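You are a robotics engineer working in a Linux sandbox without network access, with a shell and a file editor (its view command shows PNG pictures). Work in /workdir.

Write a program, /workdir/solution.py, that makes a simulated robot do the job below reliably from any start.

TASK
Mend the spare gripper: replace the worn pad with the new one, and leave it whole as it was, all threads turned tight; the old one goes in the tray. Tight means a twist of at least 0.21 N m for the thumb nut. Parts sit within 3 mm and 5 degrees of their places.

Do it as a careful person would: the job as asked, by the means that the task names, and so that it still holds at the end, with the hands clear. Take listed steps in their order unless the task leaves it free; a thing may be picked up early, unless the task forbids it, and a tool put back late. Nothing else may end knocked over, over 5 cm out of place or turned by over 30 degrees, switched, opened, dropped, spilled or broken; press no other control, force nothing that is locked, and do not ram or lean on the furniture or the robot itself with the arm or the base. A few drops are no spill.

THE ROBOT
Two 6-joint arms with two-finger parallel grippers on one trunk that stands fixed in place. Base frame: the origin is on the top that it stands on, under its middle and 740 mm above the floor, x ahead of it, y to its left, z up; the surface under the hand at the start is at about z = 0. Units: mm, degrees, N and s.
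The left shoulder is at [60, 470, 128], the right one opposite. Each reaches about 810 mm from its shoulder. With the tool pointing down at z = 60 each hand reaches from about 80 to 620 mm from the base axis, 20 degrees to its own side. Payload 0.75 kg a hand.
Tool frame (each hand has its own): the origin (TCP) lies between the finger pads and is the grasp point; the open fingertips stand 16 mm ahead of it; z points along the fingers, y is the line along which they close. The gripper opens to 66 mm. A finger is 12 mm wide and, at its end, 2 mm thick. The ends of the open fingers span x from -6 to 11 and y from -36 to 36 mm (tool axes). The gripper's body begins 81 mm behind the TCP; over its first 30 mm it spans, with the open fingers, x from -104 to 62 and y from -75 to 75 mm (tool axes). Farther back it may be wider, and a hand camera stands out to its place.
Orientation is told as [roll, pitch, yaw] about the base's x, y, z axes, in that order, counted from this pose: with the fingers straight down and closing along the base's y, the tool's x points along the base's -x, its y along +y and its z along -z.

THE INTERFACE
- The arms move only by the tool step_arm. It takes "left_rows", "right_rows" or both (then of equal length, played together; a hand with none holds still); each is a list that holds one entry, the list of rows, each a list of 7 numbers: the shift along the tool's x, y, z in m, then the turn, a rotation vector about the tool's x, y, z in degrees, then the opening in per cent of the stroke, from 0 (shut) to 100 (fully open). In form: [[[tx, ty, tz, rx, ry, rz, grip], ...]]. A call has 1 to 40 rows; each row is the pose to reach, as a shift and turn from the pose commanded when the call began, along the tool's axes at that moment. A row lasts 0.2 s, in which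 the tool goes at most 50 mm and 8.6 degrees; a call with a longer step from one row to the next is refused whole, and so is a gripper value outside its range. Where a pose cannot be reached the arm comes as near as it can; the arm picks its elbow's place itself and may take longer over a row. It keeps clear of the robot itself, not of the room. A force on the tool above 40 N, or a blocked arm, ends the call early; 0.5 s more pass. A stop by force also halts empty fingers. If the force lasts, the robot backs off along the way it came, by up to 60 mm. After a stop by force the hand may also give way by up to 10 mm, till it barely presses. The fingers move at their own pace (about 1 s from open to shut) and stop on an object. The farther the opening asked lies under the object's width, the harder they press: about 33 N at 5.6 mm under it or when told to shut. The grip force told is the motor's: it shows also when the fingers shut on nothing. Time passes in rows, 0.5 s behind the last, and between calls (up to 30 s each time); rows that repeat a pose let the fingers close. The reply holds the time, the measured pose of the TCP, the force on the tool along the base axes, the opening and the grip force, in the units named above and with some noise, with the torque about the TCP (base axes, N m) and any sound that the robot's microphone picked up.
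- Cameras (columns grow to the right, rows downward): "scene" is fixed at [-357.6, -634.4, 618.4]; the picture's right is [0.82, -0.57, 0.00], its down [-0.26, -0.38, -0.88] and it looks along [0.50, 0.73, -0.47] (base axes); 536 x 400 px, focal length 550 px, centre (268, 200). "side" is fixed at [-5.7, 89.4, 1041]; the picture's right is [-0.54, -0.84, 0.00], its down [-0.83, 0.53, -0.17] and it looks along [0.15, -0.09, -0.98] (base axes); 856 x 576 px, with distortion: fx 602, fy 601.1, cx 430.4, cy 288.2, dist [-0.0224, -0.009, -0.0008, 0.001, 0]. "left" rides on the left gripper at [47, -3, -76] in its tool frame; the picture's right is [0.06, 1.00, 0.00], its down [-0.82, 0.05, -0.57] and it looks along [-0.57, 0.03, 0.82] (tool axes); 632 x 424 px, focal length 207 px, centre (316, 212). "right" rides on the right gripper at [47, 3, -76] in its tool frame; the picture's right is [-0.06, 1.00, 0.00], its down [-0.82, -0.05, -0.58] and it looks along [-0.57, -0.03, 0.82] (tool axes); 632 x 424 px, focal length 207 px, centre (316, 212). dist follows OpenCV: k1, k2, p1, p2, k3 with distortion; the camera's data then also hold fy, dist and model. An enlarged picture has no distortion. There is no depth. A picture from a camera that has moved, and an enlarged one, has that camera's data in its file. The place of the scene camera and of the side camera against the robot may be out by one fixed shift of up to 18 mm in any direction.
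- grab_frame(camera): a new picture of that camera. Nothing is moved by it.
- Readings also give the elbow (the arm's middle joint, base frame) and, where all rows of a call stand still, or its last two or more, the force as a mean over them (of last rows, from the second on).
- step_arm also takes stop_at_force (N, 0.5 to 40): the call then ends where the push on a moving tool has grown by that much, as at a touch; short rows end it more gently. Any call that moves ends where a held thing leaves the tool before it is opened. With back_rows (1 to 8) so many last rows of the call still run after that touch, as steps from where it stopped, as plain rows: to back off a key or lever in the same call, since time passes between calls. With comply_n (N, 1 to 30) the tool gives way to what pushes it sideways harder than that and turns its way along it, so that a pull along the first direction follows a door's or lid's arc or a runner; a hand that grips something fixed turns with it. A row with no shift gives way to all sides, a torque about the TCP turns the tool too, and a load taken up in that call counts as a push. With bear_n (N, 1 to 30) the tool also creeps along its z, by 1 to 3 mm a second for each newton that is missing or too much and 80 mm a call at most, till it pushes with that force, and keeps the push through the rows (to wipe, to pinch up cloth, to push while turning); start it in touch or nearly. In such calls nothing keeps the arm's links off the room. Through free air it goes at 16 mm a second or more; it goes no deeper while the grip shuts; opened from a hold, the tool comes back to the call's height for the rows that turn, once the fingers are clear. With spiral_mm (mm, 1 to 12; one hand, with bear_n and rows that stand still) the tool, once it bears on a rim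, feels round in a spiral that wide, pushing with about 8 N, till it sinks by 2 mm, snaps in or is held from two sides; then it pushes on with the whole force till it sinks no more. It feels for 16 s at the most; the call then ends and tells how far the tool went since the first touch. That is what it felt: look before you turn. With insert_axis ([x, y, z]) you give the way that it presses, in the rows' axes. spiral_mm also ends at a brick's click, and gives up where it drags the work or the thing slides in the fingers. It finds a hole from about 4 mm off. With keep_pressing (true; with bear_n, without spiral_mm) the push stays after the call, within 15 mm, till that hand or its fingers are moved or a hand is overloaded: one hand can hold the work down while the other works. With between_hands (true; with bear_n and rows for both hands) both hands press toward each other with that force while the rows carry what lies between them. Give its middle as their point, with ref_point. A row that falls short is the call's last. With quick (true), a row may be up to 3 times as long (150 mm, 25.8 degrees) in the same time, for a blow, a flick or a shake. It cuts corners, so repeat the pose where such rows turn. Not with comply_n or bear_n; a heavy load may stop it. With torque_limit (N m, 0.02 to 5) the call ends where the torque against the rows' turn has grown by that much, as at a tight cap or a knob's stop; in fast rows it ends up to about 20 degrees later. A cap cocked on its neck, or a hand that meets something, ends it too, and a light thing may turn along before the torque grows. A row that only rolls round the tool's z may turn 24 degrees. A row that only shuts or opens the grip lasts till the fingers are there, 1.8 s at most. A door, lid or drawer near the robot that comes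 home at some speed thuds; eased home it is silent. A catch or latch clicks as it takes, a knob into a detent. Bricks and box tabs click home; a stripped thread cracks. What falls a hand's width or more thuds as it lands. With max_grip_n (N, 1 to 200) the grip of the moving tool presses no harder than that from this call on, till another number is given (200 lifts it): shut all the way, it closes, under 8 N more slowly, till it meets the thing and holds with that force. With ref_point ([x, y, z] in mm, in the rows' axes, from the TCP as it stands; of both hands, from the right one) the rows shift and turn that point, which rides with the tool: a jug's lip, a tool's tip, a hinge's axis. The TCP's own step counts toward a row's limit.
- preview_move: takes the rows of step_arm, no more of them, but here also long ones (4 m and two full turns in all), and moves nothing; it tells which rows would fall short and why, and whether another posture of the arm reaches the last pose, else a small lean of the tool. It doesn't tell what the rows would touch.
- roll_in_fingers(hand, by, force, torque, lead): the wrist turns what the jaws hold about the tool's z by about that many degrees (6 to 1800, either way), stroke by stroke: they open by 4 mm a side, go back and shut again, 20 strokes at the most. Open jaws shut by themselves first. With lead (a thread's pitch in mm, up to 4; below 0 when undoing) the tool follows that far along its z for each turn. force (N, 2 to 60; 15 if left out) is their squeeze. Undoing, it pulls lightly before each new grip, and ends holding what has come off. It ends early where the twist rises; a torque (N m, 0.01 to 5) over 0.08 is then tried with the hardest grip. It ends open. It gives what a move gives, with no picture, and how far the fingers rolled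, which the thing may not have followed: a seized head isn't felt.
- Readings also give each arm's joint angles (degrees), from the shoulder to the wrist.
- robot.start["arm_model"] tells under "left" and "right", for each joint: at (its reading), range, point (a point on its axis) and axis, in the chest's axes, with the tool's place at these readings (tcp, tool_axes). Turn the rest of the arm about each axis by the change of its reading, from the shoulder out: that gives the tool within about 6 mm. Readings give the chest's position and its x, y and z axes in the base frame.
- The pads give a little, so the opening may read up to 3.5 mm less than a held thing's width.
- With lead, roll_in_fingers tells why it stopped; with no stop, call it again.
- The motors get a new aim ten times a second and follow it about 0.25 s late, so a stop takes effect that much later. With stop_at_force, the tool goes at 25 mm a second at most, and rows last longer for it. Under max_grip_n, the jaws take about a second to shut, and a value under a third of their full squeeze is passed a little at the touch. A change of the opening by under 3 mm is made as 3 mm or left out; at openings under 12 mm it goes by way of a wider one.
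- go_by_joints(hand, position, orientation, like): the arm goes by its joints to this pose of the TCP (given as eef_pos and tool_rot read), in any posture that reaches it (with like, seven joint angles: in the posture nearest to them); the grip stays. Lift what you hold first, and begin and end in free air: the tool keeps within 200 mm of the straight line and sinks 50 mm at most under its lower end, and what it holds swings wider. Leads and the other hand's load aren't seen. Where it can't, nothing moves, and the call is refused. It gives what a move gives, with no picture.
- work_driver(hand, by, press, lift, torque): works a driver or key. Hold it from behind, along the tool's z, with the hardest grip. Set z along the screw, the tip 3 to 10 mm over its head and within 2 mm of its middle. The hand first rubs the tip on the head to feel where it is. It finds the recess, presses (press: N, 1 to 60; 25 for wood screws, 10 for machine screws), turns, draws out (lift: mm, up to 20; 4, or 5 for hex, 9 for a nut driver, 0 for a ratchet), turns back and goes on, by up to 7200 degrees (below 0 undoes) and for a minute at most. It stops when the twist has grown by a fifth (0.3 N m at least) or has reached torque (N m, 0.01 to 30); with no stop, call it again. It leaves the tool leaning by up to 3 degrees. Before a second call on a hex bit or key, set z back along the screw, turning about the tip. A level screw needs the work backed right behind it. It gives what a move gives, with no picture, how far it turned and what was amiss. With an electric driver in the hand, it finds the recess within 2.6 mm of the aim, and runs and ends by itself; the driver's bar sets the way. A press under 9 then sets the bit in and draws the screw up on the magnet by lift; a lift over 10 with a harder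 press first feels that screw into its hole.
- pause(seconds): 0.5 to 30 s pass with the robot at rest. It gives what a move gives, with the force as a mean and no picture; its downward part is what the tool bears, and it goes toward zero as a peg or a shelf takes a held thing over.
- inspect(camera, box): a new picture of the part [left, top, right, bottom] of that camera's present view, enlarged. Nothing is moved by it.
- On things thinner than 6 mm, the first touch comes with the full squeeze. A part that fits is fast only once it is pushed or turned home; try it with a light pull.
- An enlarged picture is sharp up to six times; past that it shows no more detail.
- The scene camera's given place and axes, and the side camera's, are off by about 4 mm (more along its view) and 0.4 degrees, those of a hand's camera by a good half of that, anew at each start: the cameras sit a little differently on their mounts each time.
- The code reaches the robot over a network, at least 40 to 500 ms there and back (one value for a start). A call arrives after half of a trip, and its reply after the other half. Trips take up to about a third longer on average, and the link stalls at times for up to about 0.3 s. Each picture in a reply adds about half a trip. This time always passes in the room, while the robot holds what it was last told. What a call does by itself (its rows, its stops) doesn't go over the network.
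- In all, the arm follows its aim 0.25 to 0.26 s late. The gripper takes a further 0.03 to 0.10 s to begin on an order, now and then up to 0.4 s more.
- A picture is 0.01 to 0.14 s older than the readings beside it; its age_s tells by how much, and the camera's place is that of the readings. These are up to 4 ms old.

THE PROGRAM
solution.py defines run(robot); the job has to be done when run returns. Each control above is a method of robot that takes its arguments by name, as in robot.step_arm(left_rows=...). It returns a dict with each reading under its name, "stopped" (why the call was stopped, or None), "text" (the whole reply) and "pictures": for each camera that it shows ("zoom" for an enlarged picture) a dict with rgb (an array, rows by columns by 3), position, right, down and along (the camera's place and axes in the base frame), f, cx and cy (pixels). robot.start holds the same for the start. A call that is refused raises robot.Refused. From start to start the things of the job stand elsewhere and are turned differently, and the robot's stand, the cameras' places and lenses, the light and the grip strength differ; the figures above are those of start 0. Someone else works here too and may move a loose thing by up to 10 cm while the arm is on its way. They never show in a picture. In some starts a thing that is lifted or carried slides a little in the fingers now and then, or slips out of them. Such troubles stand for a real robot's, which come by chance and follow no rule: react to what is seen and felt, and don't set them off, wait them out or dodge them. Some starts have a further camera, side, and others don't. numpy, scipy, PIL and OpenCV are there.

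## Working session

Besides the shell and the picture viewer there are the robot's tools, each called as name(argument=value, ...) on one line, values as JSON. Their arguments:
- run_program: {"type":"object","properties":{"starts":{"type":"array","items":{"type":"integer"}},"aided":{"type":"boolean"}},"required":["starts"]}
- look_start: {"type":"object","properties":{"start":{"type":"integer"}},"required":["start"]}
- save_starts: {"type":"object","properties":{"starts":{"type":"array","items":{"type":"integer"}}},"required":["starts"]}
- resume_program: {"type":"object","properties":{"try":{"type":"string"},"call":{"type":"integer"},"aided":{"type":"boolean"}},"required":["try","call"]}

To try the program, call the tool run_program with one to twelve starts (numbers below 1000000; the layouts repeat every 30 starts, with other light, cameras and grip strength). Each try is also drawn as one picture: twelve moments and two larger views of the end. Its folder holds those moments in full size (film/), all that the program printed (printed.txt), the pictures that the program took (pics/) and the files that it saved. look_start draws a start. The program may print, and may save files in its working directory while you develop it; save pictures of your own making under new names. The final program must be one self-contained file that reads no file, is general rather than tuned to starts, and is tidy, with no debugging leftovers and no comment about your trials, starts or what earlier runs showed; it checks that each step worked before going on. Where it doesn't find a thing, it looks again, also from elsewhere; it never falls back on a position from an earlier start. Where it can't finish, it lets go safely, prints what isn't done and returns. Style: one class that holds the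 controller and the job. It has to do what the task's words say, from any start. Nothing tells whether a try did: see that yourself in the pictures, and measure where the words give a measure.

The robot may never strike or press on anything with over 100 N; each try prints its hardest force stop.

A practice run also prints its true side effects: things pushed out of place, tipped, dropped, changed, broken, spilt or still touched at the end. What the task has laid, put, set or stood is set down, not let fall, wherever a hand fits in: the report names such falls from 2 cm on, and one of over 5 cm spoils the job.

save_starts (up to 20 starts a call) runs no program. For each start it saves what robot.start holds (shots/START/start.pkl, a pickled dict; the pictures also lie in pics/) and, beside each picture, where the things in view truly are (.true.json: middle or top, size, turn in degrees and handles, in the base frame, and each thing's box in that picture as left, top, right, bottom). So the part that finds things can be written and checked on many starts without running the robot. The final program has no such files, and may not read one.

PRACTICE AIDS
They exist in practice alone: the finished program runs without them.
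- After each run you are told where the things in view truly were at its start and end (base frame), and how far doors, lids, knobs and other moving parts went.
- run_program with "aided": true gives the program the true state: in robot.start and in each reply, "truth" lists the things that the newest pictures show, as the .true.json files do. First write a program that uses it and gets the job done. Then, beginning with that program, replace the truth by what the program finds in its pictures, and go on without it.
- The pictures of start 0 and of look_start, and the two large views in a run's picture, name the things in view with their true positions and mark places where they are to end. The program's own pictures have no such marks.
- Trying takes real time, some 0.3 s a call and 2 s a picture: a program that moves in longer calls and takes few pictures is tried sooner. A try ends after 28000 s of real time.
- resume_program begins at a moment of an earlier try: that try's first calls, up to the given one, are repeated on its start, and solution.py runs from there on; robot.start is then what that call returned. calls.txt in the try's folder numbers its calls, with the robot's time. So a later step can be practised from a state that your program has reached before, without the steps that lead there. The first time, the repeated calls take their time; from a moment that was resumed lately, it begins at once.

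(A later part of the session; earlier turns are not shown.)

```bash
cd /workdir && cat src/f_job.py
```

```text
    # ------------------------------------------------------------ handling

    def grip(self, hand, name, T, hold):
        """Line the fingers up just clear of the part that was seen at T, then go down and grip it."""
        goal = T @ hold
        self.opening[hand] = self.widest(name, goal, *finger_gap(name, hold) + np.array([16, 12, 8]))
        back = (inv(goal) @ self.tool(hand))[2, 3] + 2
        clear = max(apply(inv(hold), points_on(PARTS[name]["shape"]))[:, 2].min() - TIP[2] - 9, back + 3)
        self.move(hand, goal @ pose((0, 0, back)), 10)
        for stop, side, height in ((goal @ pose((0, 0, clear)), 1.5, 4), (goal, 0.9, 1.2)):
            if not self.follow(hand, self.way_to(hand, stop, 5), stop_at_force=15)[0]:
                self.settle(hand, stop, side=side, height=height)
            elif np.linalg.norm(gap(goal, self.tool(hand))[:3]) > 3:
                raise Trouble(f"the fingers met something on their way to the {name}")
        self.close_on(hand, name, finger_gap(name, hold))
        self.carry(hand, name, T)

    def pick_up(self, hand):
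        """Lift the gripped part clear of where it was; it may slide in the fingers on the way."""
        (name, in_hand), start = self.held[hand], self.tool(hand)
        for _ in range(3):
            short = 40 + (start @ in_hand - self.tool(hand) @ self.held[hand][1])[2, 3]
            if short > 7 and self.follow(hand, self.way_up(hand, short), stop_at_force=25)[0]:
                self.set_fingers(hand, 0)
                self.follow(hand, self.way_to(hand, start, 5), stop_at_force=15)
                self.release(hand)
                raise Trouble(f"the {name} is stuck")
            if short <= 7 or not self.sight_held(hand):
                return

    def close_on(self, hand, name, width):
        if not width - 4.5 < self.set_fingers(hand, 0) < width + 2:
            raise Trouble(f"the fingers did not close on the {name}")

    def carry(self, hand, name, T):
        """Count the part that was gripped at T as held; the fingers have centred it and set it square."""
        in_hand = inv(self.tool(hand)) @ T
        across, grip = in_hand[1, :3], apply(in_hand, PARTS[name]["grip"])
        across = across * ((1, 1, 0) if name == "nut" else np.abs(across) > 0.7)
        turn = np.degrees(np.cross(in_hand[:3, :3] @ across, (0, 1, 0)))
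        in_hand = twist(np.r_[0, -grip[1], 0, turn], grip) @ in_hand
        self.held[hand], self.sure = (name, in_hand), True
        self.loose.pop(name, None)
        self.on_rig = [other for other in self.on_rig if other != name]

    def way_up(self, hand, height):
        """The path straight up, or back along the fingers where the robot's own body is in the way."""
        T, row = self.tool(hand), [float(-height / 1000 * k) for k in self.down(hand)] + [0, 0, 0, 100]
        if tilt_of(T) < 170 and "body" in self.call("preview_move", **{hand + "_rows": [[row]]})["text"]:
            return self.way_to(hand, T @ pose((0, 0, -height)), 6)
        over = self.aloft(hand, T, T[2, 3] + height)
        return self.way_to(hand, raised(T, height) if over is None else over, 6)

    def lift(self, hand, height):
        self.run_free(hand, self.way_up(hand, height))

    def release(self, hand):
        name, in_hand = self.held.pop(hand)
        self.set_fingers(hand, finger_gap(name, inv(in_hand)) + 14)

    def hover(self, hand, T, height):
        """Carry the held part to above a pose."""
        goal = T @ inv(self.held[hand][1])
        over = self.aloft(hand, goal, goal[2, 3] + height)
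        self.travel(hand, raised(goal, height) if over is None else over)

    def set_down(self, hand, T):
        """From above it, set the held part down at a pose."""
        name, sure = self.held[hand][0], self.sight_held(hand)
        goal = T @ inv(self.held[hand][1])
        self.move(hand, raised(goal, 12 if sure else 35), 12)
        self.lower(hand, goal, 3.5)
        if sure and self.tool(hand)[2, 3] > goal[2, 3] + 8:
            raise Trouble(f"something is in the way of the {name}")
        if sure and (tilt_of(T) < 1 or name == "worn pad"):
            self.loose[name] = T
        self.release(hand)
        self.lift(hand, 50)

    def park(self, hand, T=None):
        """Set the held part down on the table, at T if that is still bare."""
        name, in_hand = self.held[hand]
        as_held = (self.tool(hand) @ in_hand)[:3, :3]
        for _ in range(3):
            for _, rest, turn in self.stances(name, inv(in_hand))[:6] + [(0, as_held, as_held)]:
                T = self.placing(hand, name, inv(in_hand), rest, turn) if T is None else T
            if T is None:
                break
            self.hover(hand, T, 65)
            self.review(self.with_load(self.look(hand)))
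            if clearance(apply(T @ inv(in_hand), self.bulk(hand)), self.obstacles()) > 3:
                return self.set_down(hand, T)
            T = None
        raise Trouble(f"there is no room on the table for the {name}")

    def fetch(self, name):
        """Go to a loose part and, if it is still there, pick it up or bring it into a better position for that."""
        if name == "nut" and self.on_stud(self.loose[name]):
            self.rise = np.clip(self.loose.pop(name)[2, 3] - PARTS[name]["seat"][2], 0, THREAD)
            self.on_rig.append(name)
            return self.undo_nut(self.main)
        known, (_, hand, hold, _) = self.loose[name], self.next_move(name)
        planned, stand = known @ hold, known @ hold @ pose((0, 0, -STANDOFF))
        self.opening[hand] = self.widest(name, stand, STROKE, 56, 46, 36, 24)
        with self.attempt(hand, planned):
            self.travel(hand, stand)
        self.visits += 1
        if not self.sight(hand, name):
            if self.visits < 3:
                return
            self.loose[name] = known    # it keeps being found here, but shows badly from this side
        T, (gripped, chosen, hold, place) = self.loose[name], self.next_move(name)
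        if chosen != hand or self.off_stand(hand, T @ hold) > 25:
            if self.visits > 3:
                self.vain.append((hand, planned))
            return
        self.visits = 0
        if not gripped:
            return self.drag(hand, name, T @ hold, place @ hold)
        with self.attempt(hand, T @ hold):
            self.grip(hand, name, T, hold)
        self.pick_up(hand)
        if place is not None:
            self.park(hand, place)

    def drag(self, hand, name, start, end):
        """Press the shut fingers on a part, and draw it along."""
        del self.loose[name]
        self.vain.append((hand, start))
        self.set_fingers(hand, 0)
        self.move(hand, start @ pose((0, 0, -12)), 8)
        self.lower(hand, start, 4)
        end = at_height(end, self.tool(hand)[2, 3])
        self.follow(hand, self.way_to(hand, end, 5), bear_n=5, insert_axis=self.down(hand))
        self.lift(hand, 45)

    def on_stud(self, T):
        x, y, z = apply(inv(self.rig) @ T, (0, 0, 0)) - PARTS["nut"]["seat"]
        return np.hypot(x, y) < 4 and abs(z) < THREAD + 4 and tilt_of(T) < 10 and "keeper" in self.on_rig

    def search(self, name):
        """Look for a thing, first round the hand that moved last, then over the spare gripper and the whole table."""
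        here, jaw, tried = self.tool(self.active)[:3, 3], apply(self.rig, JAW_MIDDLE), []
        near = [(hand, place + (0, -40 * side, 0), 90 * side, 230) for side in (1, -1)
                for hand, place in ((self.active, here), (self.main, jaw))]
        far = [(hand, T[:3, 3], yaw_of(T), T[2, 3])
               for pair in zip(*OUTLOOKS.values()) for hand, T in zip(HANDS, pair)]
        for hand, *outlook in near + far:
            if hand not in self.held:
                self.opening[hand] = STROKE
            if not self.go_to(hand, self.over(hand, *outlook)):
                continue
            view = self.with_load(self.look(hand))
            if name == "tray" and self.note(name, [view]):
                return
            for place, _ in self.traces(view, name, 0.5) if name != "tray" else ():
                if all(np.linalg.norm(place - other) > 35 for other in tried):
                    tried.append(place)
                    if self.locate(hand, name, place):
                        return
        raise Trouble(f"the {name} was not found")

    def go_to(self, hand, goal):
        """Bring the hand to a pose, if there is one and a way to it; tells whether that worked."""
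        path = None if goal is None else self.route(hand, goal)
        return path is not None and not (len(path) > 1 and self.follow(hand, path)[0])

    def go_home(self, hand):
        self.travel(hand, OUTLOOKS[hand][0])

    def visit_rig(self, hand, place):
        """Bring the tool to a pose in the spare gripper's frame; returns that frame as seen now, and the view."""
        self.travel(hand, self.rig @ place)
        rig, views = self.sight_rig(hand)
        self.gauge_joints(views[-1], rig)
        view = self.posed(views[-1])
        return view["tool"] @ inv(views[-1]["tool"]) @ rig, view

    # ------------------------------------------------------------ the nut

    def wind(self, hand, angle):
        """Roll the wrist to an angle from the middle of its range."""
        self.roll(hand, angle - self.aim[hand][5] * self.roll_sign(hand))

    def nut_pose(self, rig):
        return raised(rig @ pose(PARTS["nut"]["seat"]), self.rise)

    def reach_nut(self, hand):
        """Put the open fingers round the nut on its stud; returns the spare gripper's frame."""
        hold = self.nut_pose(np.eye(4)) @ grasp("nut")
        self.opening[hand] = 44
        rig, _ = self.visit_rig(hand, raised(hold, 25))
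        self.settle(hand, raised(rig @ hold, 22), side=2, height=4, lean=1.5)
        self.move(hand, rig @ hold, 5)
        return rig

    def grip_nut(self, hand, rig, angle):
        """Grip the nut on its stud afresh, with the wrist at an angle."""
        self.set_fingers(hand, 42)
        self.wind(hand, angle)
        self.settle(hand, self.nut_pose(rig) @ grasp("nut", yaw_of(inv(rig) @ self.tool(hand))), side=1.5)
        self.close_on(hand, "nut", 30)

    def turn_nut(self, hand, by, step, **options):
        """Turn the gripped nut, clockwise for more than 0; returns why the turn was stopped, or None."""
        before = self.angles(hand)[5]
        stopped = self.roll(hand, by, step, **options)
        turns = (self.angles(hand)[5] - before) * self.roll_sign(hand) / 360
        self.rise = min(self.rise - turns * PITCH, THREAD)
        return stopped

    def comes_free(self, hand):
        """Pull lightly on what is gripped, and tell whether it follows."""
        aim, T = self.aim[hand], self.tool(hand)
        self.follow(hand, self.way_to(hand, raised(T, 4), 4))
        if self.bearing(hand) > -5 and self.tool(hand)[2, 3] > T[2, 3] + 1:
            return True
        self.play(hand, [aim])
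        return False

    def undo_nut(self, hand):
        self.visit_rig(hand, downward((-20, 20, 200), 50))
        rig = self.reach_nut(hand)
        for _ in range(14):
            self.grip_nut(hand, rig, SWEEP / 2)
            in_hand = inv(self.tool(hand)) @ self.nut_pose(rig)
            self.turn_nut(hand, -SWEEP, 24)
            if self.rise > THREAD - 2 and self.comes_free(hand):
                self.carry(hand, "nut", self.tool(hand) @ in_hand)
                return self.lift(hand, 30)
        raise Trouble("the nut does not come off")

    def start_nut(self, hand):
        """Set the held nut on the stud, and turn it until the thread holds it."""
        self.travel(hand, self.rig @ downward((0, 0, 150), 90))
        self.wind(hand, -SWEEP / 2)
        in_hand = self.held[hand][1]
        self.held[hand] = "nut", in_hand @ level((0, 0, 0), -yaw_of(inv(self.rig) @ self.tool(hand) @ in_hand))
        goal = self.line_up(hand)
        self.sink(hand, goal[2, 3] + THREAD - 4, 6)
        if self.tool(hand)[2, 3] < goal[2, 3] + THREAD - 4:
            raise Trouble("the nut has missed the stud")
        self.rise = THREAD
        if self.turn_nut(hand, SWEEP, 12, torque_limit=0.15) or self.comes_free(hand):
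            self.wind(hand, -SWEEP / 2)
            raise Trouble("the nut has not taken the thread")
        self.release(hand)
        self.on_rig.append("nut")
        self.lift(hand, 25)

    def tighten_nut(self, hand):
        rig, drags, jams = self.reach_nut(hand), [], 0
        for _ in range(12):
            self.grip_nut(hand, rig, -SWEEP / 2)
            if not self.turn_nut(hand, SWEEP, 12, torque_limit=0.12):
                drags.append(self.now[hand + "_moment"][2])
            elif self.rise > 2.5:
                jams += 1
            elif self.twist_home(hand, rig, np.clip(np.median(drags or [0]), 0.08, 0.2) + TWIST):
                self.set_fingers(hand, 44)
                self.lift(hand, 30)
                self.rise = 0.0
                self.check_seat(hand, "nut")
                self.tight = True
                return
            self.rise = max(self.rise, 0)
            if jams > 2:
                break
        self.on_rig.remove("nut")
        raise Trouble("the nut does not run down and get tight")

    def twist_home(self, hand, rig, wanted):
        """Turn the nut on in small steps, and tell whether it has taken the wanted twist."""
        self.grip_nut(hand, rig, -SWEEP / 4)
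        twists = [0.0, 0.0]
        for _ in range(16):
            self.turn_nut(hand, 2.5, 2.5)
            twists.append(self.now[hand + "_moment"][2])
            if np.mean(twists[-2:]) > wanted:
                return True
        return np.median(twists[-5:]) > wanted - 0.07

    # ------------------------------------------------------------ the other steps

    def survey(self):
        """Look the table over, and gauge the cameras and arms on the way."""
        views = []
        for hand in HANDS:
            self.go_home(hand)
        for hand in ("right", "left"):
            for k, outlook in enumerate(OUTLOOKS[hand]):
                sighted = any(sighting[0] == hand for sighting in self.sightings)
                if k > 2 and sighted and hand in self.gauged:
                    break
                self.travel(hand, outlook)
                if hand not in self.gauged:
                    self.gauge_camera(hand)
                views.append(self.look(hand))
                rig = self.find_rig(views[-1]) if hand in self.gauged else None
                if rig is not None:
                    self.gauge_joints(views[-1], rig)
        if len({sighting[0] for sighting in self.sightings}) < 2:
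            raise Trouble("the spare gripper was not found")
        self.main = self.nearest(self.rig[:3, 3])
        views = [self.posed(view) for view in views]
        self.leaflet = self.find_leaflet(views)
        self.free = np.any([on_ground(view, colour_mask(view, "table"), GROUND) for view in views], axis=0)
        for name in ("tray", "new pad"):
            self.note(name, views)

    def take_off(self, name):
        """Lift the keeper or a pad off the jaw."""
        seat = pose(PARTS[name]["seat"])
        grips = [(hand, hold) for hand, hold in self.grips(name, self.rig @ seat, 0.5) if abs(hold[0, 1]) > 0.9]
        if not grips:
            raise Trouble(f"the {name} is out of reach")
        hand, hold = min(grips, key=lambda grip: (not self.suits(grip[0], name, grip[1]), grip[0] != self.main))
        self.opening[hand] = finger_gap(name, hold) + 16
        rig, _ = self.visit_rig(hand, seat @ hold @ pose((0, 0, -37)))
        self.grip(hand, name, rig @ seat, hold)
        self.pick_up(hand)

    def sight_tray(self, hand):
        """Look at the tray from above."""
        for y, yaw, height in ((-5, 90, 190), (10, 90, 240), (5, -90, 190), (-5, 90, 190)):
            if "tray" not in self.loose:
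                self.search("tray")
            before = self.loose["tray"][:3, 3]
            if self.go_to(hand, self.over(hand, before + (0, y, 0), yaw, height)) and self.sight(hand, "tray"):
                if np.linalg.norm(self.loose["tray"][:3, 3] - before) < 45:
                    return
        raise Trouble("the tray is not to be seen")

    def discard(self, hand):
        """Set the held worn pad down in the tray."""
        T = None
        if "tray" not in self.loose or self.suits(hand, "worn pad", inv(self.held[hand][1])):
            self.sight_tray(hand)
            T = self.tray_place(hand, inv(self.held[hand][1]))
        if T is None:
            return self.park(hand)
        self.hover(hand, T, 60)
        self.set_down(hand, T)
        self.check_tray(hand)

    def in_tray(self, place):
        return "tray" in self.loose and (np.abs(apply(inv(self.loose["tray"]), place)) < (56, 46, 45)).all()

    def binned(self):
        return "worn pad" in self.loose and self.in_tray(middle_of("worn pad", self.loose["worn pad"]))

    def check_tray(self, hand):
        """Look whether the worn pad is in the tray."""
        self.opening[hand] = STROKE
        self.sight_tray(hand)
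        if not any(self.in_tray(place) for place, _ in self.traces(self.look(hand), "worn pad", 0.5)):
            self.loose.pop("worn pad", None)
            raise Trouble("the worn pad does not show in the tray")

    def line_up(self, hand):
        """Bring the held part just above its place on the jaw; returns the tool's pose with the part at its seat."""
        name, in_hand = self.held[hand]
        part, seat = PARTS[name], pose(PARTS[name]["seat"])
        rig, _ = self.visit_rig(hand, raised(seat, part["entry"] + 12) @ inv(in_hand))
        if not self.sight_held(hand) or not self.suits(hand, name, inv(self.held[hand][1])):
            raise Trouble(f"the {name} has slid in the fingers")
        in_hand = self.held[hand][1]
        goal = rig @ seat @ inv(in_hand)
        self.move(hand, raised(goal, part["entry"] + 4), 4)
        self.settle(hand, raised(goal, part["entry"] + 4), apply(in_hand, part["nose"]), side=0.45, height=2)
        return goal

    def put_on(self, hand):
        """Slide the held pad or keeper down to its seat."""
        name = self.held[hand][0]
        goal = self.line_up(hand)
        inside = goal[2, 3] + PARTS[name]["entry"] - 4
        self.sink(hand, inside, 8)
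        if self.tool(hand)[2, 3] > inside + 1:
            self.send(hand, np.zeros((5, 6)), self.aim[hand], bear_n=8, spiral_mm=3, insert_axis=self.down(hand))
        if self.tool(hand)[2, 3] < inside + 2:
            self.lower(hand, goal, 7)
        if self.tool(hand)[2, 3] > goal[2, 3] + 5:
            raise Trouble(f"the {name} does not go down to its seat")
        self.release(hand)
        self.on_rig.append(name)
        self.lift(hand, 40)
        self.check_seat(hand, name)

    def check_seat(self, hand, name):
        """Look whether the part that was put on last is at its seat; if not, it has to be found anew."""
        for hand, place in ((hand, inv(self.rig) @ self.tool(hand)), (self.main, downward((10, 30, 160), 90))):
            rig, view = self.visit_rig(hand, place)
            if self.at_seat(view, rig, name):
                return
        self.on_rig.remove(name)
        raise Trouble(f"the {name} is not at its seat")

    # ------------------------------------------------------------ the job

    def step(self):
        """Do what the state of the work asks for next; returns whether the job is done."""
        stripped = "worn pad" not in self.on_rig
        missing = [name for name in ("new pad", "keeper", "nut") if name not in self.on_rig]
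        lost = [name for name in reversed(PARTS) if name not in self.on_rig and name not in self.loose]
        in_way = [name for name, T in self.loose.items() if middle_of(name, T)[2] > 50
                  or name not in ("tray", "worn pad") and self.in_tray(middle_of(name, T))]
        if self.free is None:
            self.survey()
        elif self.held:
            (hand, (name, in_hand)), = self.held.items()
            if name == "worn pad":
                self.discard(hand)
            elif not (stripped and name == missing[0] and self.sure and self.suits(hand, name, inv(in_hand))):
                self.park(hand)
            elif name == "nut":
                self.start_nut(hand)
            else:
                self.put_on(hand)
        elif lost:
            self.search(lost[0])
        elif in_way:
            self.fetch(max(in_way, key=lambda name: middle_of(name, self.loose[name])[2]))
        elif not stripped:
            self.undo_nut(self.main) if "nut" in self.on_rig else self.take_off(self.on_rig[-1])
        elif not self.binned():
            self.fetch("worn pad")
        elif missing:
            self.fetch(missing[0])
        elif not self.tight:
            self.tighten_nut(self.main)
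        else:
            self.check_tray(self.nearest(self.loose["tray"][:3, 3]))
            return True
        return False

    def recover(self):
        """After a step has failed: find out whether the hand still holds its part, and get it clear."""
        hand = self.active
        if hand in self.held:
            self.set_fingers(hand, 0)
        elif self.opening[hand] < STROKE:
            self.set_fingers(hand, min(max(self.now[hand + "_opening"] + 12, self.opening[hand]), STROKE))
        if self.tool(hand)[2, 3] < 180:
            self.lift(hand, 45)

    def work(self):
        troubles, upset = [], False
        for _ in range(150):
            try:
                if upset:
                    upset = False
                    self.recover()
                if self.step():
                    return
            except Trouble as trouble:
                troubles, upset = troubles + [str(trouble)], True
                if len(troubles) > 30 or troubles[-8:].count(troubles[-1]) == 8 and "slipped" not in troubles[-1]:
                    raise
                print(f"Trying again: {trouble}.")
        raise Trouble("too many steps were needed")

    def let_go(self, hand):
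        """Set down what the hand still holds: on a bare spot, or else on whatever is under it."""
        with suppress(Trouble):
            self.recover()
            if hand in self.held:
                self.park(hand)
        if hand in self.held:
            self.lower(hand, at_height(self.tool(hand), 20), 3.5)
            self.release(hand)
            self.lift(hand, 50)

    def undone(self):
        return (["the worn pad is not in the tray"] * (not self.binned())
                + [f"the {name} is not on the jaw" for name in ("new pad", "keeper", "nut") if name not in self.on_rig]
                + ["the nut has not been tightened"] * (not self.tight))

    def run(self):
        try:
            self.work()
            print("The new pad is in, the nut is tight and the worn pad is in the tray.")
        except Trouble as trouble:
            with suppress(Trouble):
                self.let_go(next(iter(self.held), self.active))
            print(f"Stopped, because {trouble}. Not done: {'; '.join(self.undone()) or 'the last check'}.")
        for hand in HANDS:
            with suppress(Trouble):
                self.go_home(hand)
```

```bash
cd /workdir && head -150 runs/037_start61/log.txt | cut -c1-220; ls runs/037_start61 | head -30; ls runs/037_start61/film
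```

```text
=== checkpoint s01 0 t 0.0 real 0
STEP ['worn pad', 'keeper', 'nut'] held {} loose {} binned False
  fit 1 share 1.00 moved [-0.93 -2.98  0.99 -0.05 -0.01  0.09] at [ 219.37 -343.46  330.19] yaw 0.1 tilt 179.7
  fit 2 share 1.00 moved [ 1.31 -3.11 -2.18 -0.05 -0.    0.09] at [ 219.33 -343.46  330.31] yaw 0.1 tilt 179.7
  fit 3 share 0.68 moved [-1.97 -1.95  0.44  0.07 -0.01 -0.15] at [ 220.6  -342.61  326.36] yaw -0.1 tilt 179.7
  fit 4 share 0.52 moved [ 1.37 -1.13  0.14  0.01  0.   -0.  ] at [ 217.12 -341.36  335.91] yaw -0.0 tilt 179.7
  fit 5 share 0.45 moved [-2.23 -0.68 -0.93 -0.   -0.01  0.01] at [ 222.62 -341.45  321.69] yaw 0.0 tilt 179.7
  fit 6 share 0.92 moved [-0.02  0.22 -0.17 -0.15 -0.4  -0.14] at [ 275.97 -128.74    0.07] yaw -1.3 tilt 0.4
  zero right [ 0.    0.03  0.03  0.37  0.15 -0.  ] rig [ 272.17 -127.16] -1.16
  fit 7 share 0.92 moved [ 0.09 -0.68  0.23 -0.17  0.1  -0.11] at [ 268.32 -127.07    0.53] yaw -1.1 tilt 0.2
  zero right [-0.    0.06  0.09  0.36 -0.05 -0.99] rig [ 268.81 -126.12] -0.15
  fit 8 share 0.93 moved [ 0.2  -0.18 -0.33  0.02 -0.29 -0.54] at [ 267.91 -126.72   -0.36] yaw -0.1 tilt 0.3
  zero right [ 0.    0.02  0.09  0.38  0.03 -1.18] rig [ 267.55 -126.58] 0.05
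  fit 9 share 0.55 moved [-1.   -0.46 -0.26  0.   -0.01  0.01] at [217.5  340.94 328.04] yaw 0.1 tilt 179.8
  fit 10 share 1.00 moved [-1.01 -2.25  2.45 -0.05 -0.01  0.07] at [215.2  339.03 334.02] yaw 0.2 tilt 179.8
  fit 11 share 0.45 moved [-1.96  0.4  -0.52 -0.01 -0.01  0.02] at [218.83 341.94 324.5 ] yaw 0.1 tilt 179.8
  fit 12 share 1.00 moved [ 1.25 -2.13 -0.68 -0.05 -0.    0.07] at [215.16 339.02 334.16] yaw 0.2 tilt 179.8
  fit 13 share 0.39 moved [-2.97  1.27 -0.58 -0.   -0.02  0.01] at [220.11 342.93 321.17] yaw 0.1 tilt 179.8
  fit 14 share 0.91 moved [-0.02 -0.63  0.29  0.19 -0.23  0.07] at [ 284.31 -129.31   -0.01] yaw 2.6 tilt 0.3
  zero left [ 0.13 -0.23  0.22  0.18  0.25 -2.13] rig [ 267.55 -127.24] 0.11
  note tray [ 286.8  -289.06    0.  ] yaw 90.0 tilt 0.0
  note new pad [159.44  46.26   0.  ] yaw -60.0 tilt 0.0
=== checkpoint s02 17 t 25.6 real 46
STEP ['worn pad', 'keeper', 'nut'] held {} loose {'tray': [287.0, -289.0, 0.0], 'new pad': [159.0, 46.0, 0.0]} binned False
  fit 15 share 0.86 moved [ 0.57 -0.11 -0.14 -0.11 -0.07 -0.13] at [ 268.16 -127.53   -0.08] yaw -0.0 tilt 0.1
  fit 16 share 0.84 moved [-0.04 -0.16  0.08 -0.02 -0.05 -0.04] at [ 268.18 -127.72    0.01] yaw -0.1 tilt 0.2
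  zero right [ 0.03 -0.05  0.16  0.42  0.02 -1.15] rig [ 267.18 -126.93] -0.03
  fit 17 share 0.91 moved [ 0.59  0.05  0.16  0.01  0.15 -0.06] at [ 267.51 -126.86    0.15] yaw -0.1 tilt 0.1
  fit 18 share 0.90 moved [ 0.03  0.21 -0.13 -0.03 -0.04 -0.01] at [ 267.59 -126.69    0.03] yaw -0.1 tilt 0.1
  zero right [ 0.06 -0.13  0.27  0.36 -0.06 -1.16] rig [ 267.5  -126.94] -0.02
  settle 0 [ 1.63 -0.28  0.25  0.29  0.08 -0.19]
  settle 0 [ 1.1   0.46  0.26  0.29 -0.1  -0.  ]
  turn -300 rise 1.04 F [-0.9, -2.0, 6.9] M -0.06 g 29.3 33.1
  settle 3 [ 0.3  -0.63  0.98 -0.01 -0.1  -0.  ]
  turn -300 rise 2.08 F [0.8, 0.5, -0.3] M -0.05 g 28.9 32.6
  settle 0 [-0.91 -0.28  0.81 -0.21  0.3  -0.  ]
  turn -300 rise 3.12 F [0.0, 0.6, 1.2] M -0.05 g 28.9 33.1
  settle 0 [-0.69  0.34  0.16 -0.1   0.2  -0.  ]
  turn -300 rise 4.15 F [-1.3, -1.4, 1.9] M -0.04 g 28.9 33.3
  settle 0 [-0.64 -0.54  0.28 -0.4   0.4  -0.  ]
  turn -300 rise 5.19 F [-0.6, 0.2, 2.5] M -0.05 g 28.9 33.2
  settle 0 [-0.95 -0.8   0.41 -0.6   0.41 -0.  ]
  turn -300 rise 6.23 F [-1.6, -2.6, 2.7] M -0.08 g 28.9 32.7
  free? False [[2.1, 4.0, -17.5], [-0.5, -0.7, -0.1]]
  settle 0 [-0.87 -0.8   0.65 -0.6   0.5  -0.  ]
  turn -300 rise 7.27 F [-0.3, 0.2, 1.9] M -0.03 g 28.5 32.8
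  free? False [[1.9, 4.6, -18.9], [0.6, 0.4, -0.3]]
  settle 0 [-0.8  -0.7   1.19 -0.6   0.6  -0.  ]
  turn -300 rise 8.00 F [-0.3, 1.4, -1.0] M -0.02 g 28.5 32.9
  free? True [[-0.3, 1.4, -1.0], [0.5, 1.0, -2.4]]
=== checkpoint s03 66 t 127.8 real 160
STEP ['worn pad', 'keeper'] held {'right': 'nut'} loose {'tray': [287.0, -289.0, 0.0], 'new pad': [159.0, 46.0, 0.0]} binned False
  fit 19 share 0.89 moved [ 0.28 -0.06  0.06  0.09  0.59 -0.01] at [ 161.75 -219.59   66.42] yaw 89.6 tilt 0.5
  fit 20 share 0.89 moved [ 0.74 -0.11  3.32  0.06 -0.79 -0.  ] at [ 162.37 -219.64   65.76] yaw 89.6 tilt 1.4
  fit 21 share 0.11 moved [-0.16 -0.03 -0.01  0.03 -0.2  -0.01] at [ 161.4  -219.56   58.39] yaw 89.6 tilt 0.8
  fit 22 share 0.14 moved [-0.1   0.02 -0.5  -0.07  0.73  0.01] at [ 161.35 -219.52   53.85] yaw 89.6 tilt 0.4
  fit 23 share 0.35 moved [ 0.37  0.01 -0.14 -0.01  0.48  0.03] at [ 161.85 -219.53   50.22] yaw 89.6 tilt 0.4
  fit 24 share 0.84 moved [-0.17 -0.01 -3.21  0.05  1.88  0.03] at [ 161.15 -219.54   67.07] yaw 89.6 tilt 1.5
  fit 25 share 0.41 moved [ 0.86 -0.02  0.42 -0.06  0.02  0.01] at [ 162.39 -219.56   74.82] yaw 89.6 tilt 0.6
  fit 26 share 0.88 moved [ 0.24 -0.08  0.11  0.86  0.7   0.26] at [ 161.7  -219.5    66.46] yaw 89.8 tilt 1.3
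  holes nut 0.73 0.16 tilt 1 
  held True nut [0.09 4.32 7.31] tool z in part [-0.    0.02 -1.  ] open 28.5
     truth nut [164.0, -220.0, 76.0] -70.0 1 mine-true [-1.83  0.28 -1.24] yaw 69.6 tilt 1.4
  sink 3 [ 0.57 -0.92 -3.08 -0.4   0.1   0.11] over floor 9.2 F [-1.3, -1.4, 4.0]
  lower 4 [-1.26  0.11  0.82  0.08 -0.09 -0.18] F [-1.3, -1.4, 4.0] None
=== checkpoint s04 77 t 152.3 real 187
STEP ['worn pad', 'keeper'] held {} loose {'tray': [287.0, -289.0, 0.0], 'new pad': [159.0, 46.0, 0.0], 'nut': [160.0, -220.0, 0.0]} binned False
  fit 27 share 0.94 moved [ 0.22  0.35 -0.05  0.07  0.14  0.08] at [ 267.54 -126.49   -0.08] yaw 0.1 tilt 0.2
  fit 28 share 0.92 moved [-0.2   0.14 -0.36 -0.19 -0.03 -0.05] at [ 267.37 -126.65   -0.35] yaw 0.0 tilt 0.2
  zero right [ 0.04 -0.22  0.37  0.35 -0.13 -1.21] rig [ 267.58 -126.98] 0.01
  settle 0 [-0.11 -0.09 -1.23 -0.22  0.07  0.18]
  settle 5 [-0.54  0.51 -0.18  0.08  0.07 -0.01]
  fit 29 share 0.93 moved [ 0.07  0.5  -0.65 -1.06  0.03 -0.69] at [ 267.89 -126.63  123.46] yaw -0.7 tilt 1.5
  holes keeper 0.64 0.04 tilt 2 
  held True keeper [-0.07  5.3   4.3 ] tool z in part [ 0.    0.02 -1.  ] open 35.3
     truth keeper [270.0, -123.0, 129.0] -91.0 0 mine-true [-2.02  2.5  -0.7 ] yaw 0.3 tilt 1.5
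=== checkpoint s05 91 t 178.5 real 217
STEP ['worn pad'] held {'right': 'keeper'} loose {'tray': [287.0, -289.0, 0.0], 'new pad': [159.0, 46.0, 0.0], 'nut': [160.0, -220.0, 0.0]} binned False
  fit 30 share 0.93 moved [-0.01 -0.02  0.13 -0.31 -0.01 -0.07] at [ 122.26 -165.99   65.28] yaw -0.7 tilt 0.4
  holes keeper 0.62 0.04 tilt 0 
  held True keeper [-0.06  5.32  4.17] tool z in part [ 0.    0.02 -1.  ] open 35.3
     truth keeper [124.0, -162.0, 71.0] -91.0 2 mine-true [-1.7   2.02 -0.73] yaw 0.3 tilt 0.4
  sink 2 [ 0.69 -0.38 -2.47 -0.3   0.01 -0.1 ] over floor 9.7 F [-0.3, -0.9, 4.2]
  lower 3 [-1.93  0.5   0.27  0.26  0.13  0.26] F [-0.3, -0.9, 4.2] None
=== checkpoint s06 100 t 194.2 real 233
STEP ['worn pad'] held {} loose {'tray': [287.0, -289.0, 0.0], 'new pad': [159.0, 46.0, 0.0], 'nut': [160.0, -220.0, 0.0], 'keeper': [120.0, -166.0, 0.0]} binned False
  fit 31 share 0.90 moved [ 0.09 -0.23  0.05  0.08  0.13  0.1 ] at [ 267.52 -127.08    0.  ] yaw 0.1 tilt 0.2
  fit 32 share 0.88 moved [-0.1  -0.03 -0.2   0.07 -0.   -0.02] at [ 267.41 -127.     -0.23] yaw 0.1 tilt 0.2
  zero right [ 0.04 -0.25  0.4   0.31 -0.12 -1.21] rig [ 267.65 -127.34] 0.04
  settle 0 [ 0.72 -0.08  1.08  0.   -0.19  0.  ]
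  settle 1 [ 0.23  0.1  -0.65 -0.09  0.02  0.23]
  fit 33 share 0.83 moved [ 0.08  0.54  0.38  0.07 -0.23  0.19] at [266.97 -76.97  99.42] yaw -0.0 tilt 0.1
  fit 34 share 0.65 moved [ 0.08  0.57  1.53  0.6  -0.13 -0.31] at [266.91 -76.63  96.56] yaw -0.5 tilt 0.5
  fit 35 share 0.51 moved [ 0.1   0.35 -1.15 -2.29 -0.1  -0.04] at [266.91 -78.52  89.94] yaw -0.2 tilt 2.4
  fit 36 share 0.59 moved [ 0.14  0.35 -0.78 -1.21 -0.37  0.07] at [267.11 -77.89  86.28] yaw -0.1 tilt 1.3
  fit 37 share 0.51 moved [ 0.06  0.64 -0.14  0.54 -0.08 -0.15] at [266.87 -76.59  82.89] yaw -0.3 tilt 0.5
  fit 38 share 0.84 moved [ 0.08  0.49 -3.51  0.16 -0.22  0.21] at [266.96 -76.96  99.52] yaw 0.0 tilt 0.1
  fit 39 share 0.64 moved [ 0.11  0.45 -1.39 -0.43 -0.36  0.65] at [267.08 -77.35 105.65] yaw 0.5 tilt 0.5
  fit 40 share 0.83 moved [ 0.08  0.53  0.39  0.08 -0.24  0.22] at [266.97 -76.97  99.42] yaw 0.0 tilt 0.0
  held True worn pad [-0.08  0.19 32.34] tool z in part [-0.  0. -1.] open 39.1
     truth worn pad [269.0, -84.0, 125.0] -90.0 0 mine-true [-2.01  0.5   0.51] yaw 0.0 tilt 0.1
=== checkpoint s07 110 t 212.2 real 262
STEP [] held {'right': 'worn pad'} loose {'tray': [287.0, -289.0, 0.0], 'new pad': [159.0, 46.0, 0.0], 'nut': [160.0, -220.0, 0.0], 'keeper': [120.0, -166.0, 0.0]} binned False
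  fit 41 share 0.92 moved [-1.57  4.36 -4.25  0.    0.    1.66] at [ 284.31 -289.12   10.75] yaw 1.7 tilt 0.0
  fit refine 0.89
  fit 42 share 0.92 moved [-2.49 -0.06 -4.25  0.01  0.    1.66] at [ 284.31 -289.12   10.75] yaw 1.7 tilt 0.0
  fit refine 0.89
  sight right tray (array([ 284.31, -289.11,   -4.25]), 'yaw 91.7 tilt 0.0')
     truth tray [287.0, -290.0, 15.0] -88.0 0 mine-true [-2.69  0.88 -4.25] yaw 89.7 tilt 0.0
  fit 43 share 0.87 moved [-0.04 -0.01 -0.2  -0.04 -0.23  0.06] at [ 281.66 -289.42   59.39] yaw 91.7 tilt 0.7
  fit 44 share 0.87 moved [-0.08 -0.    3.7  -0.03 -0.31  0.05] at [ 281.66 -289.42   59.29] yaw 91.7 tilt 0.7
  fit 45 share 0.58 moved [-0.14 -0.    2.72 -0.23  1.04 -0.55] at [ 280.85 -289.53   54.31] yaw 91.1 tilt 0.9
  fit 46 share 0.51 moved [-0.12  0.01  1.09 -0.88  2.98 -0.16] at [ 279.77 -289.88   48.7 ] yaw 91.5 tilt 2.8
  fit 47 share 0.38 moved [-0.06  0.12  0.13 -0.12  0.19 -0.13] at [ 281.4  -289.35   43.71] yaw 91.5 tilt 0.4
  fit 48 share 0.87 moved [ 0.01 -0.01 -4.1  -0.04 -0.16  0.07] at [ 281.67 -289.43   59.48] yaw 91.7 tilt 0.6
  fit 49 share 0.61 moved [ 0.09 -0.04 -2.83 -0.   -1.74  0.06] at [ 282.64 -289.44   64.78] yaw 91.7 tilt 2.0
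  fit 50 share 0.87 moved [-0.04 -0.01 -0.21 -0.04 -0.24  0.07] at [ 281.66 -289.43   59.38] yaw 91.7 tilt 0.7
  held True worn pad [-0.07  0.1  32.64] tool z in part [-0.    0.01 -1.  ] open 39.1
     truth worn pad [290.0, -290.0, 85.0] 2.0 0 mine-true [-2.08  0.55  0.35] yaw -0.3 tilt 0.7
  sink 0 [0. 0. 0. 0. 0. 0.] over floor 14.3 F [-1.1, 0.3, 6.8]
  lower 1 [ 0.42 -1.4  -4.35 -0.56  0.04  0.05] F [-1.1, 0.3, 6.8] None
  fit 51 share 0.88 moved [-0.53  0.37  0.69  0.02  0.    1.66] at [ 285.56 -288.79   15.69] yaw 1.7 tilt 0.0
  fit refine 0.86
  fit 52 share 0.88 moved [ 1.25  0.33  0.68  0.02  0.   -0.01] at [ 285.56 -288.79   15.68] yaw -0.0 tilt 0.0
  fit refine 0.86
  sight right tray (array([ 285.56, -288.79,    0.69]), 'yaw 91.7 tilt 0.0')
     truth tray [288.0, -290.0, 15.0] -88.0 0 mine-true [-2.44  1.21  0.69] yaw 89.7 tilt 0.0
=== checkpoint s08 123 t 239.9 real 298
STEP [] held {} loose {'new pad': [159.0, 46.0, 0.0], 'nut': [160.0, -220.0, 0.0], 'keeper': [120.0, -166.0, 0.0], 'worn pad': [282.0, -289.0, -0.0], 'tray': [286.0, -289.0, 1.0]} binned True
  next_grip new pad right GRIP 0s yaw -90 tilt 0 None
  fit 53 share 0.97 moved [ 0.02 -1.21 -0.27  0.01  0.04 -2.02] at [122.22 -26.    24.73] yaw -2.0 tilt 0.0
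  fit refine 0.96
  fit 54 share 0.97 moved [ 0.25 -1.51 -0.27  0.01  0.04 -2.01] at [125.76 -24.12  26.73] yaw -2.0 tilt 0.0
  fit refine 0.96
  fit 55 share 0.56 moved [ 1.34 -0.62  0.84 -0.    0.   -2.09] at [114.04 -37.06  12.84] yaw -2.1 tilt 0.0
  fit refine 0.50
  fit 56 share 0.51 moved [ 0.75 -0.51  1.1   0.    0.    5.43] at [121.12 -32.91  21.1 ] yaw 5.4 tilt 0.0
  fit refine 0.47
  fit 57 share 0.44 moved [-1.03 -2.11  1.03 -0.    0.   -0.31] at [118.56 -39.38  19.66] yaw -0.3 tilt 0.0
  fit refine 0.38
  fit 58 share 0.49 moved [ 3.13 -0.32 -1.02  0.   -0.    3.24] at [124.46 -31.53  19.98] yaw 3.2 tilt 0.0
  fit refine 0.44
  sight right new pad (array([124.01, -25.07,  51.73]), 'yaw 118.0 tilt 180.0')
     truth new pad [121.0, -28.0, 26.0] -152.0 0 mine-true [ 8.73  5.99 -0.28] yaw 180.0 tilt 180.0
  next_grip new pad right GRIP 3s yaw -90 tilt 150 (array([ 117.1, -277.1,   26.5]), 'tilt 110')
=== checkpoint s09 126 t 247.7 real 319
STEP [] held {} loose {'nut': [160.0, -220.0, 0.0], 'keeper': [120.0, -166.0, 0.0], 'worn pad': [282.0, -289.0, -0.0], 'tray': [286.0, -289.0, 1.0], 'new pad': [124.0, -25.0, 52.0]} binned True
  next_grip new pad right GRIP 3s yaw -90 tilt 150 (array([ 117.1, -277.1,   26.5]), 'tilt 110')
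  fit 59 share 0.99 moved [ 0.39  0.7   0.63  0.04 -0.03  0.01] at [126.15 -23.42  27.36] yaw 0.0 tilt 0.1
  fit refine 0.84
calls.txt
cp_s01_0.pkl
cp_s02_17.pkl
cp_s03_66.pkl
cp_s04_77.pkl
cp_s05_91.pkl
cp_s06_100.pkl
cp_s07_110.pkl
cp_s08_123.pkl
cp_s09_126.pkl
cp_s10_149.pkl
cp_s11_157.pkl
cp_s12_165.pkl
cp_s13_173.pkl
cp_s14_181.pkl
cp_s15_189.pkl
cp_s16_197.pkl
cp_t09_146.pkl
cp_t10_154.pkl
cp_t11_162.pkl
cp_t12_170.pkl
cp_t13_178.pkl
cp_t14_186.pkl
cp_t15_194.pkl
cp_t16_202.pkl
film
film.png
fit001.jpg
fit002.jpg
fit003.jpg
00_0s.png
01_22s.png
02_43s.png
03_70s.png
04_92s.png
05_116s.png
06_143s.png
07_183s.png
08_219s.png
09_281s.png
10_334s.png
11_409s.png
```

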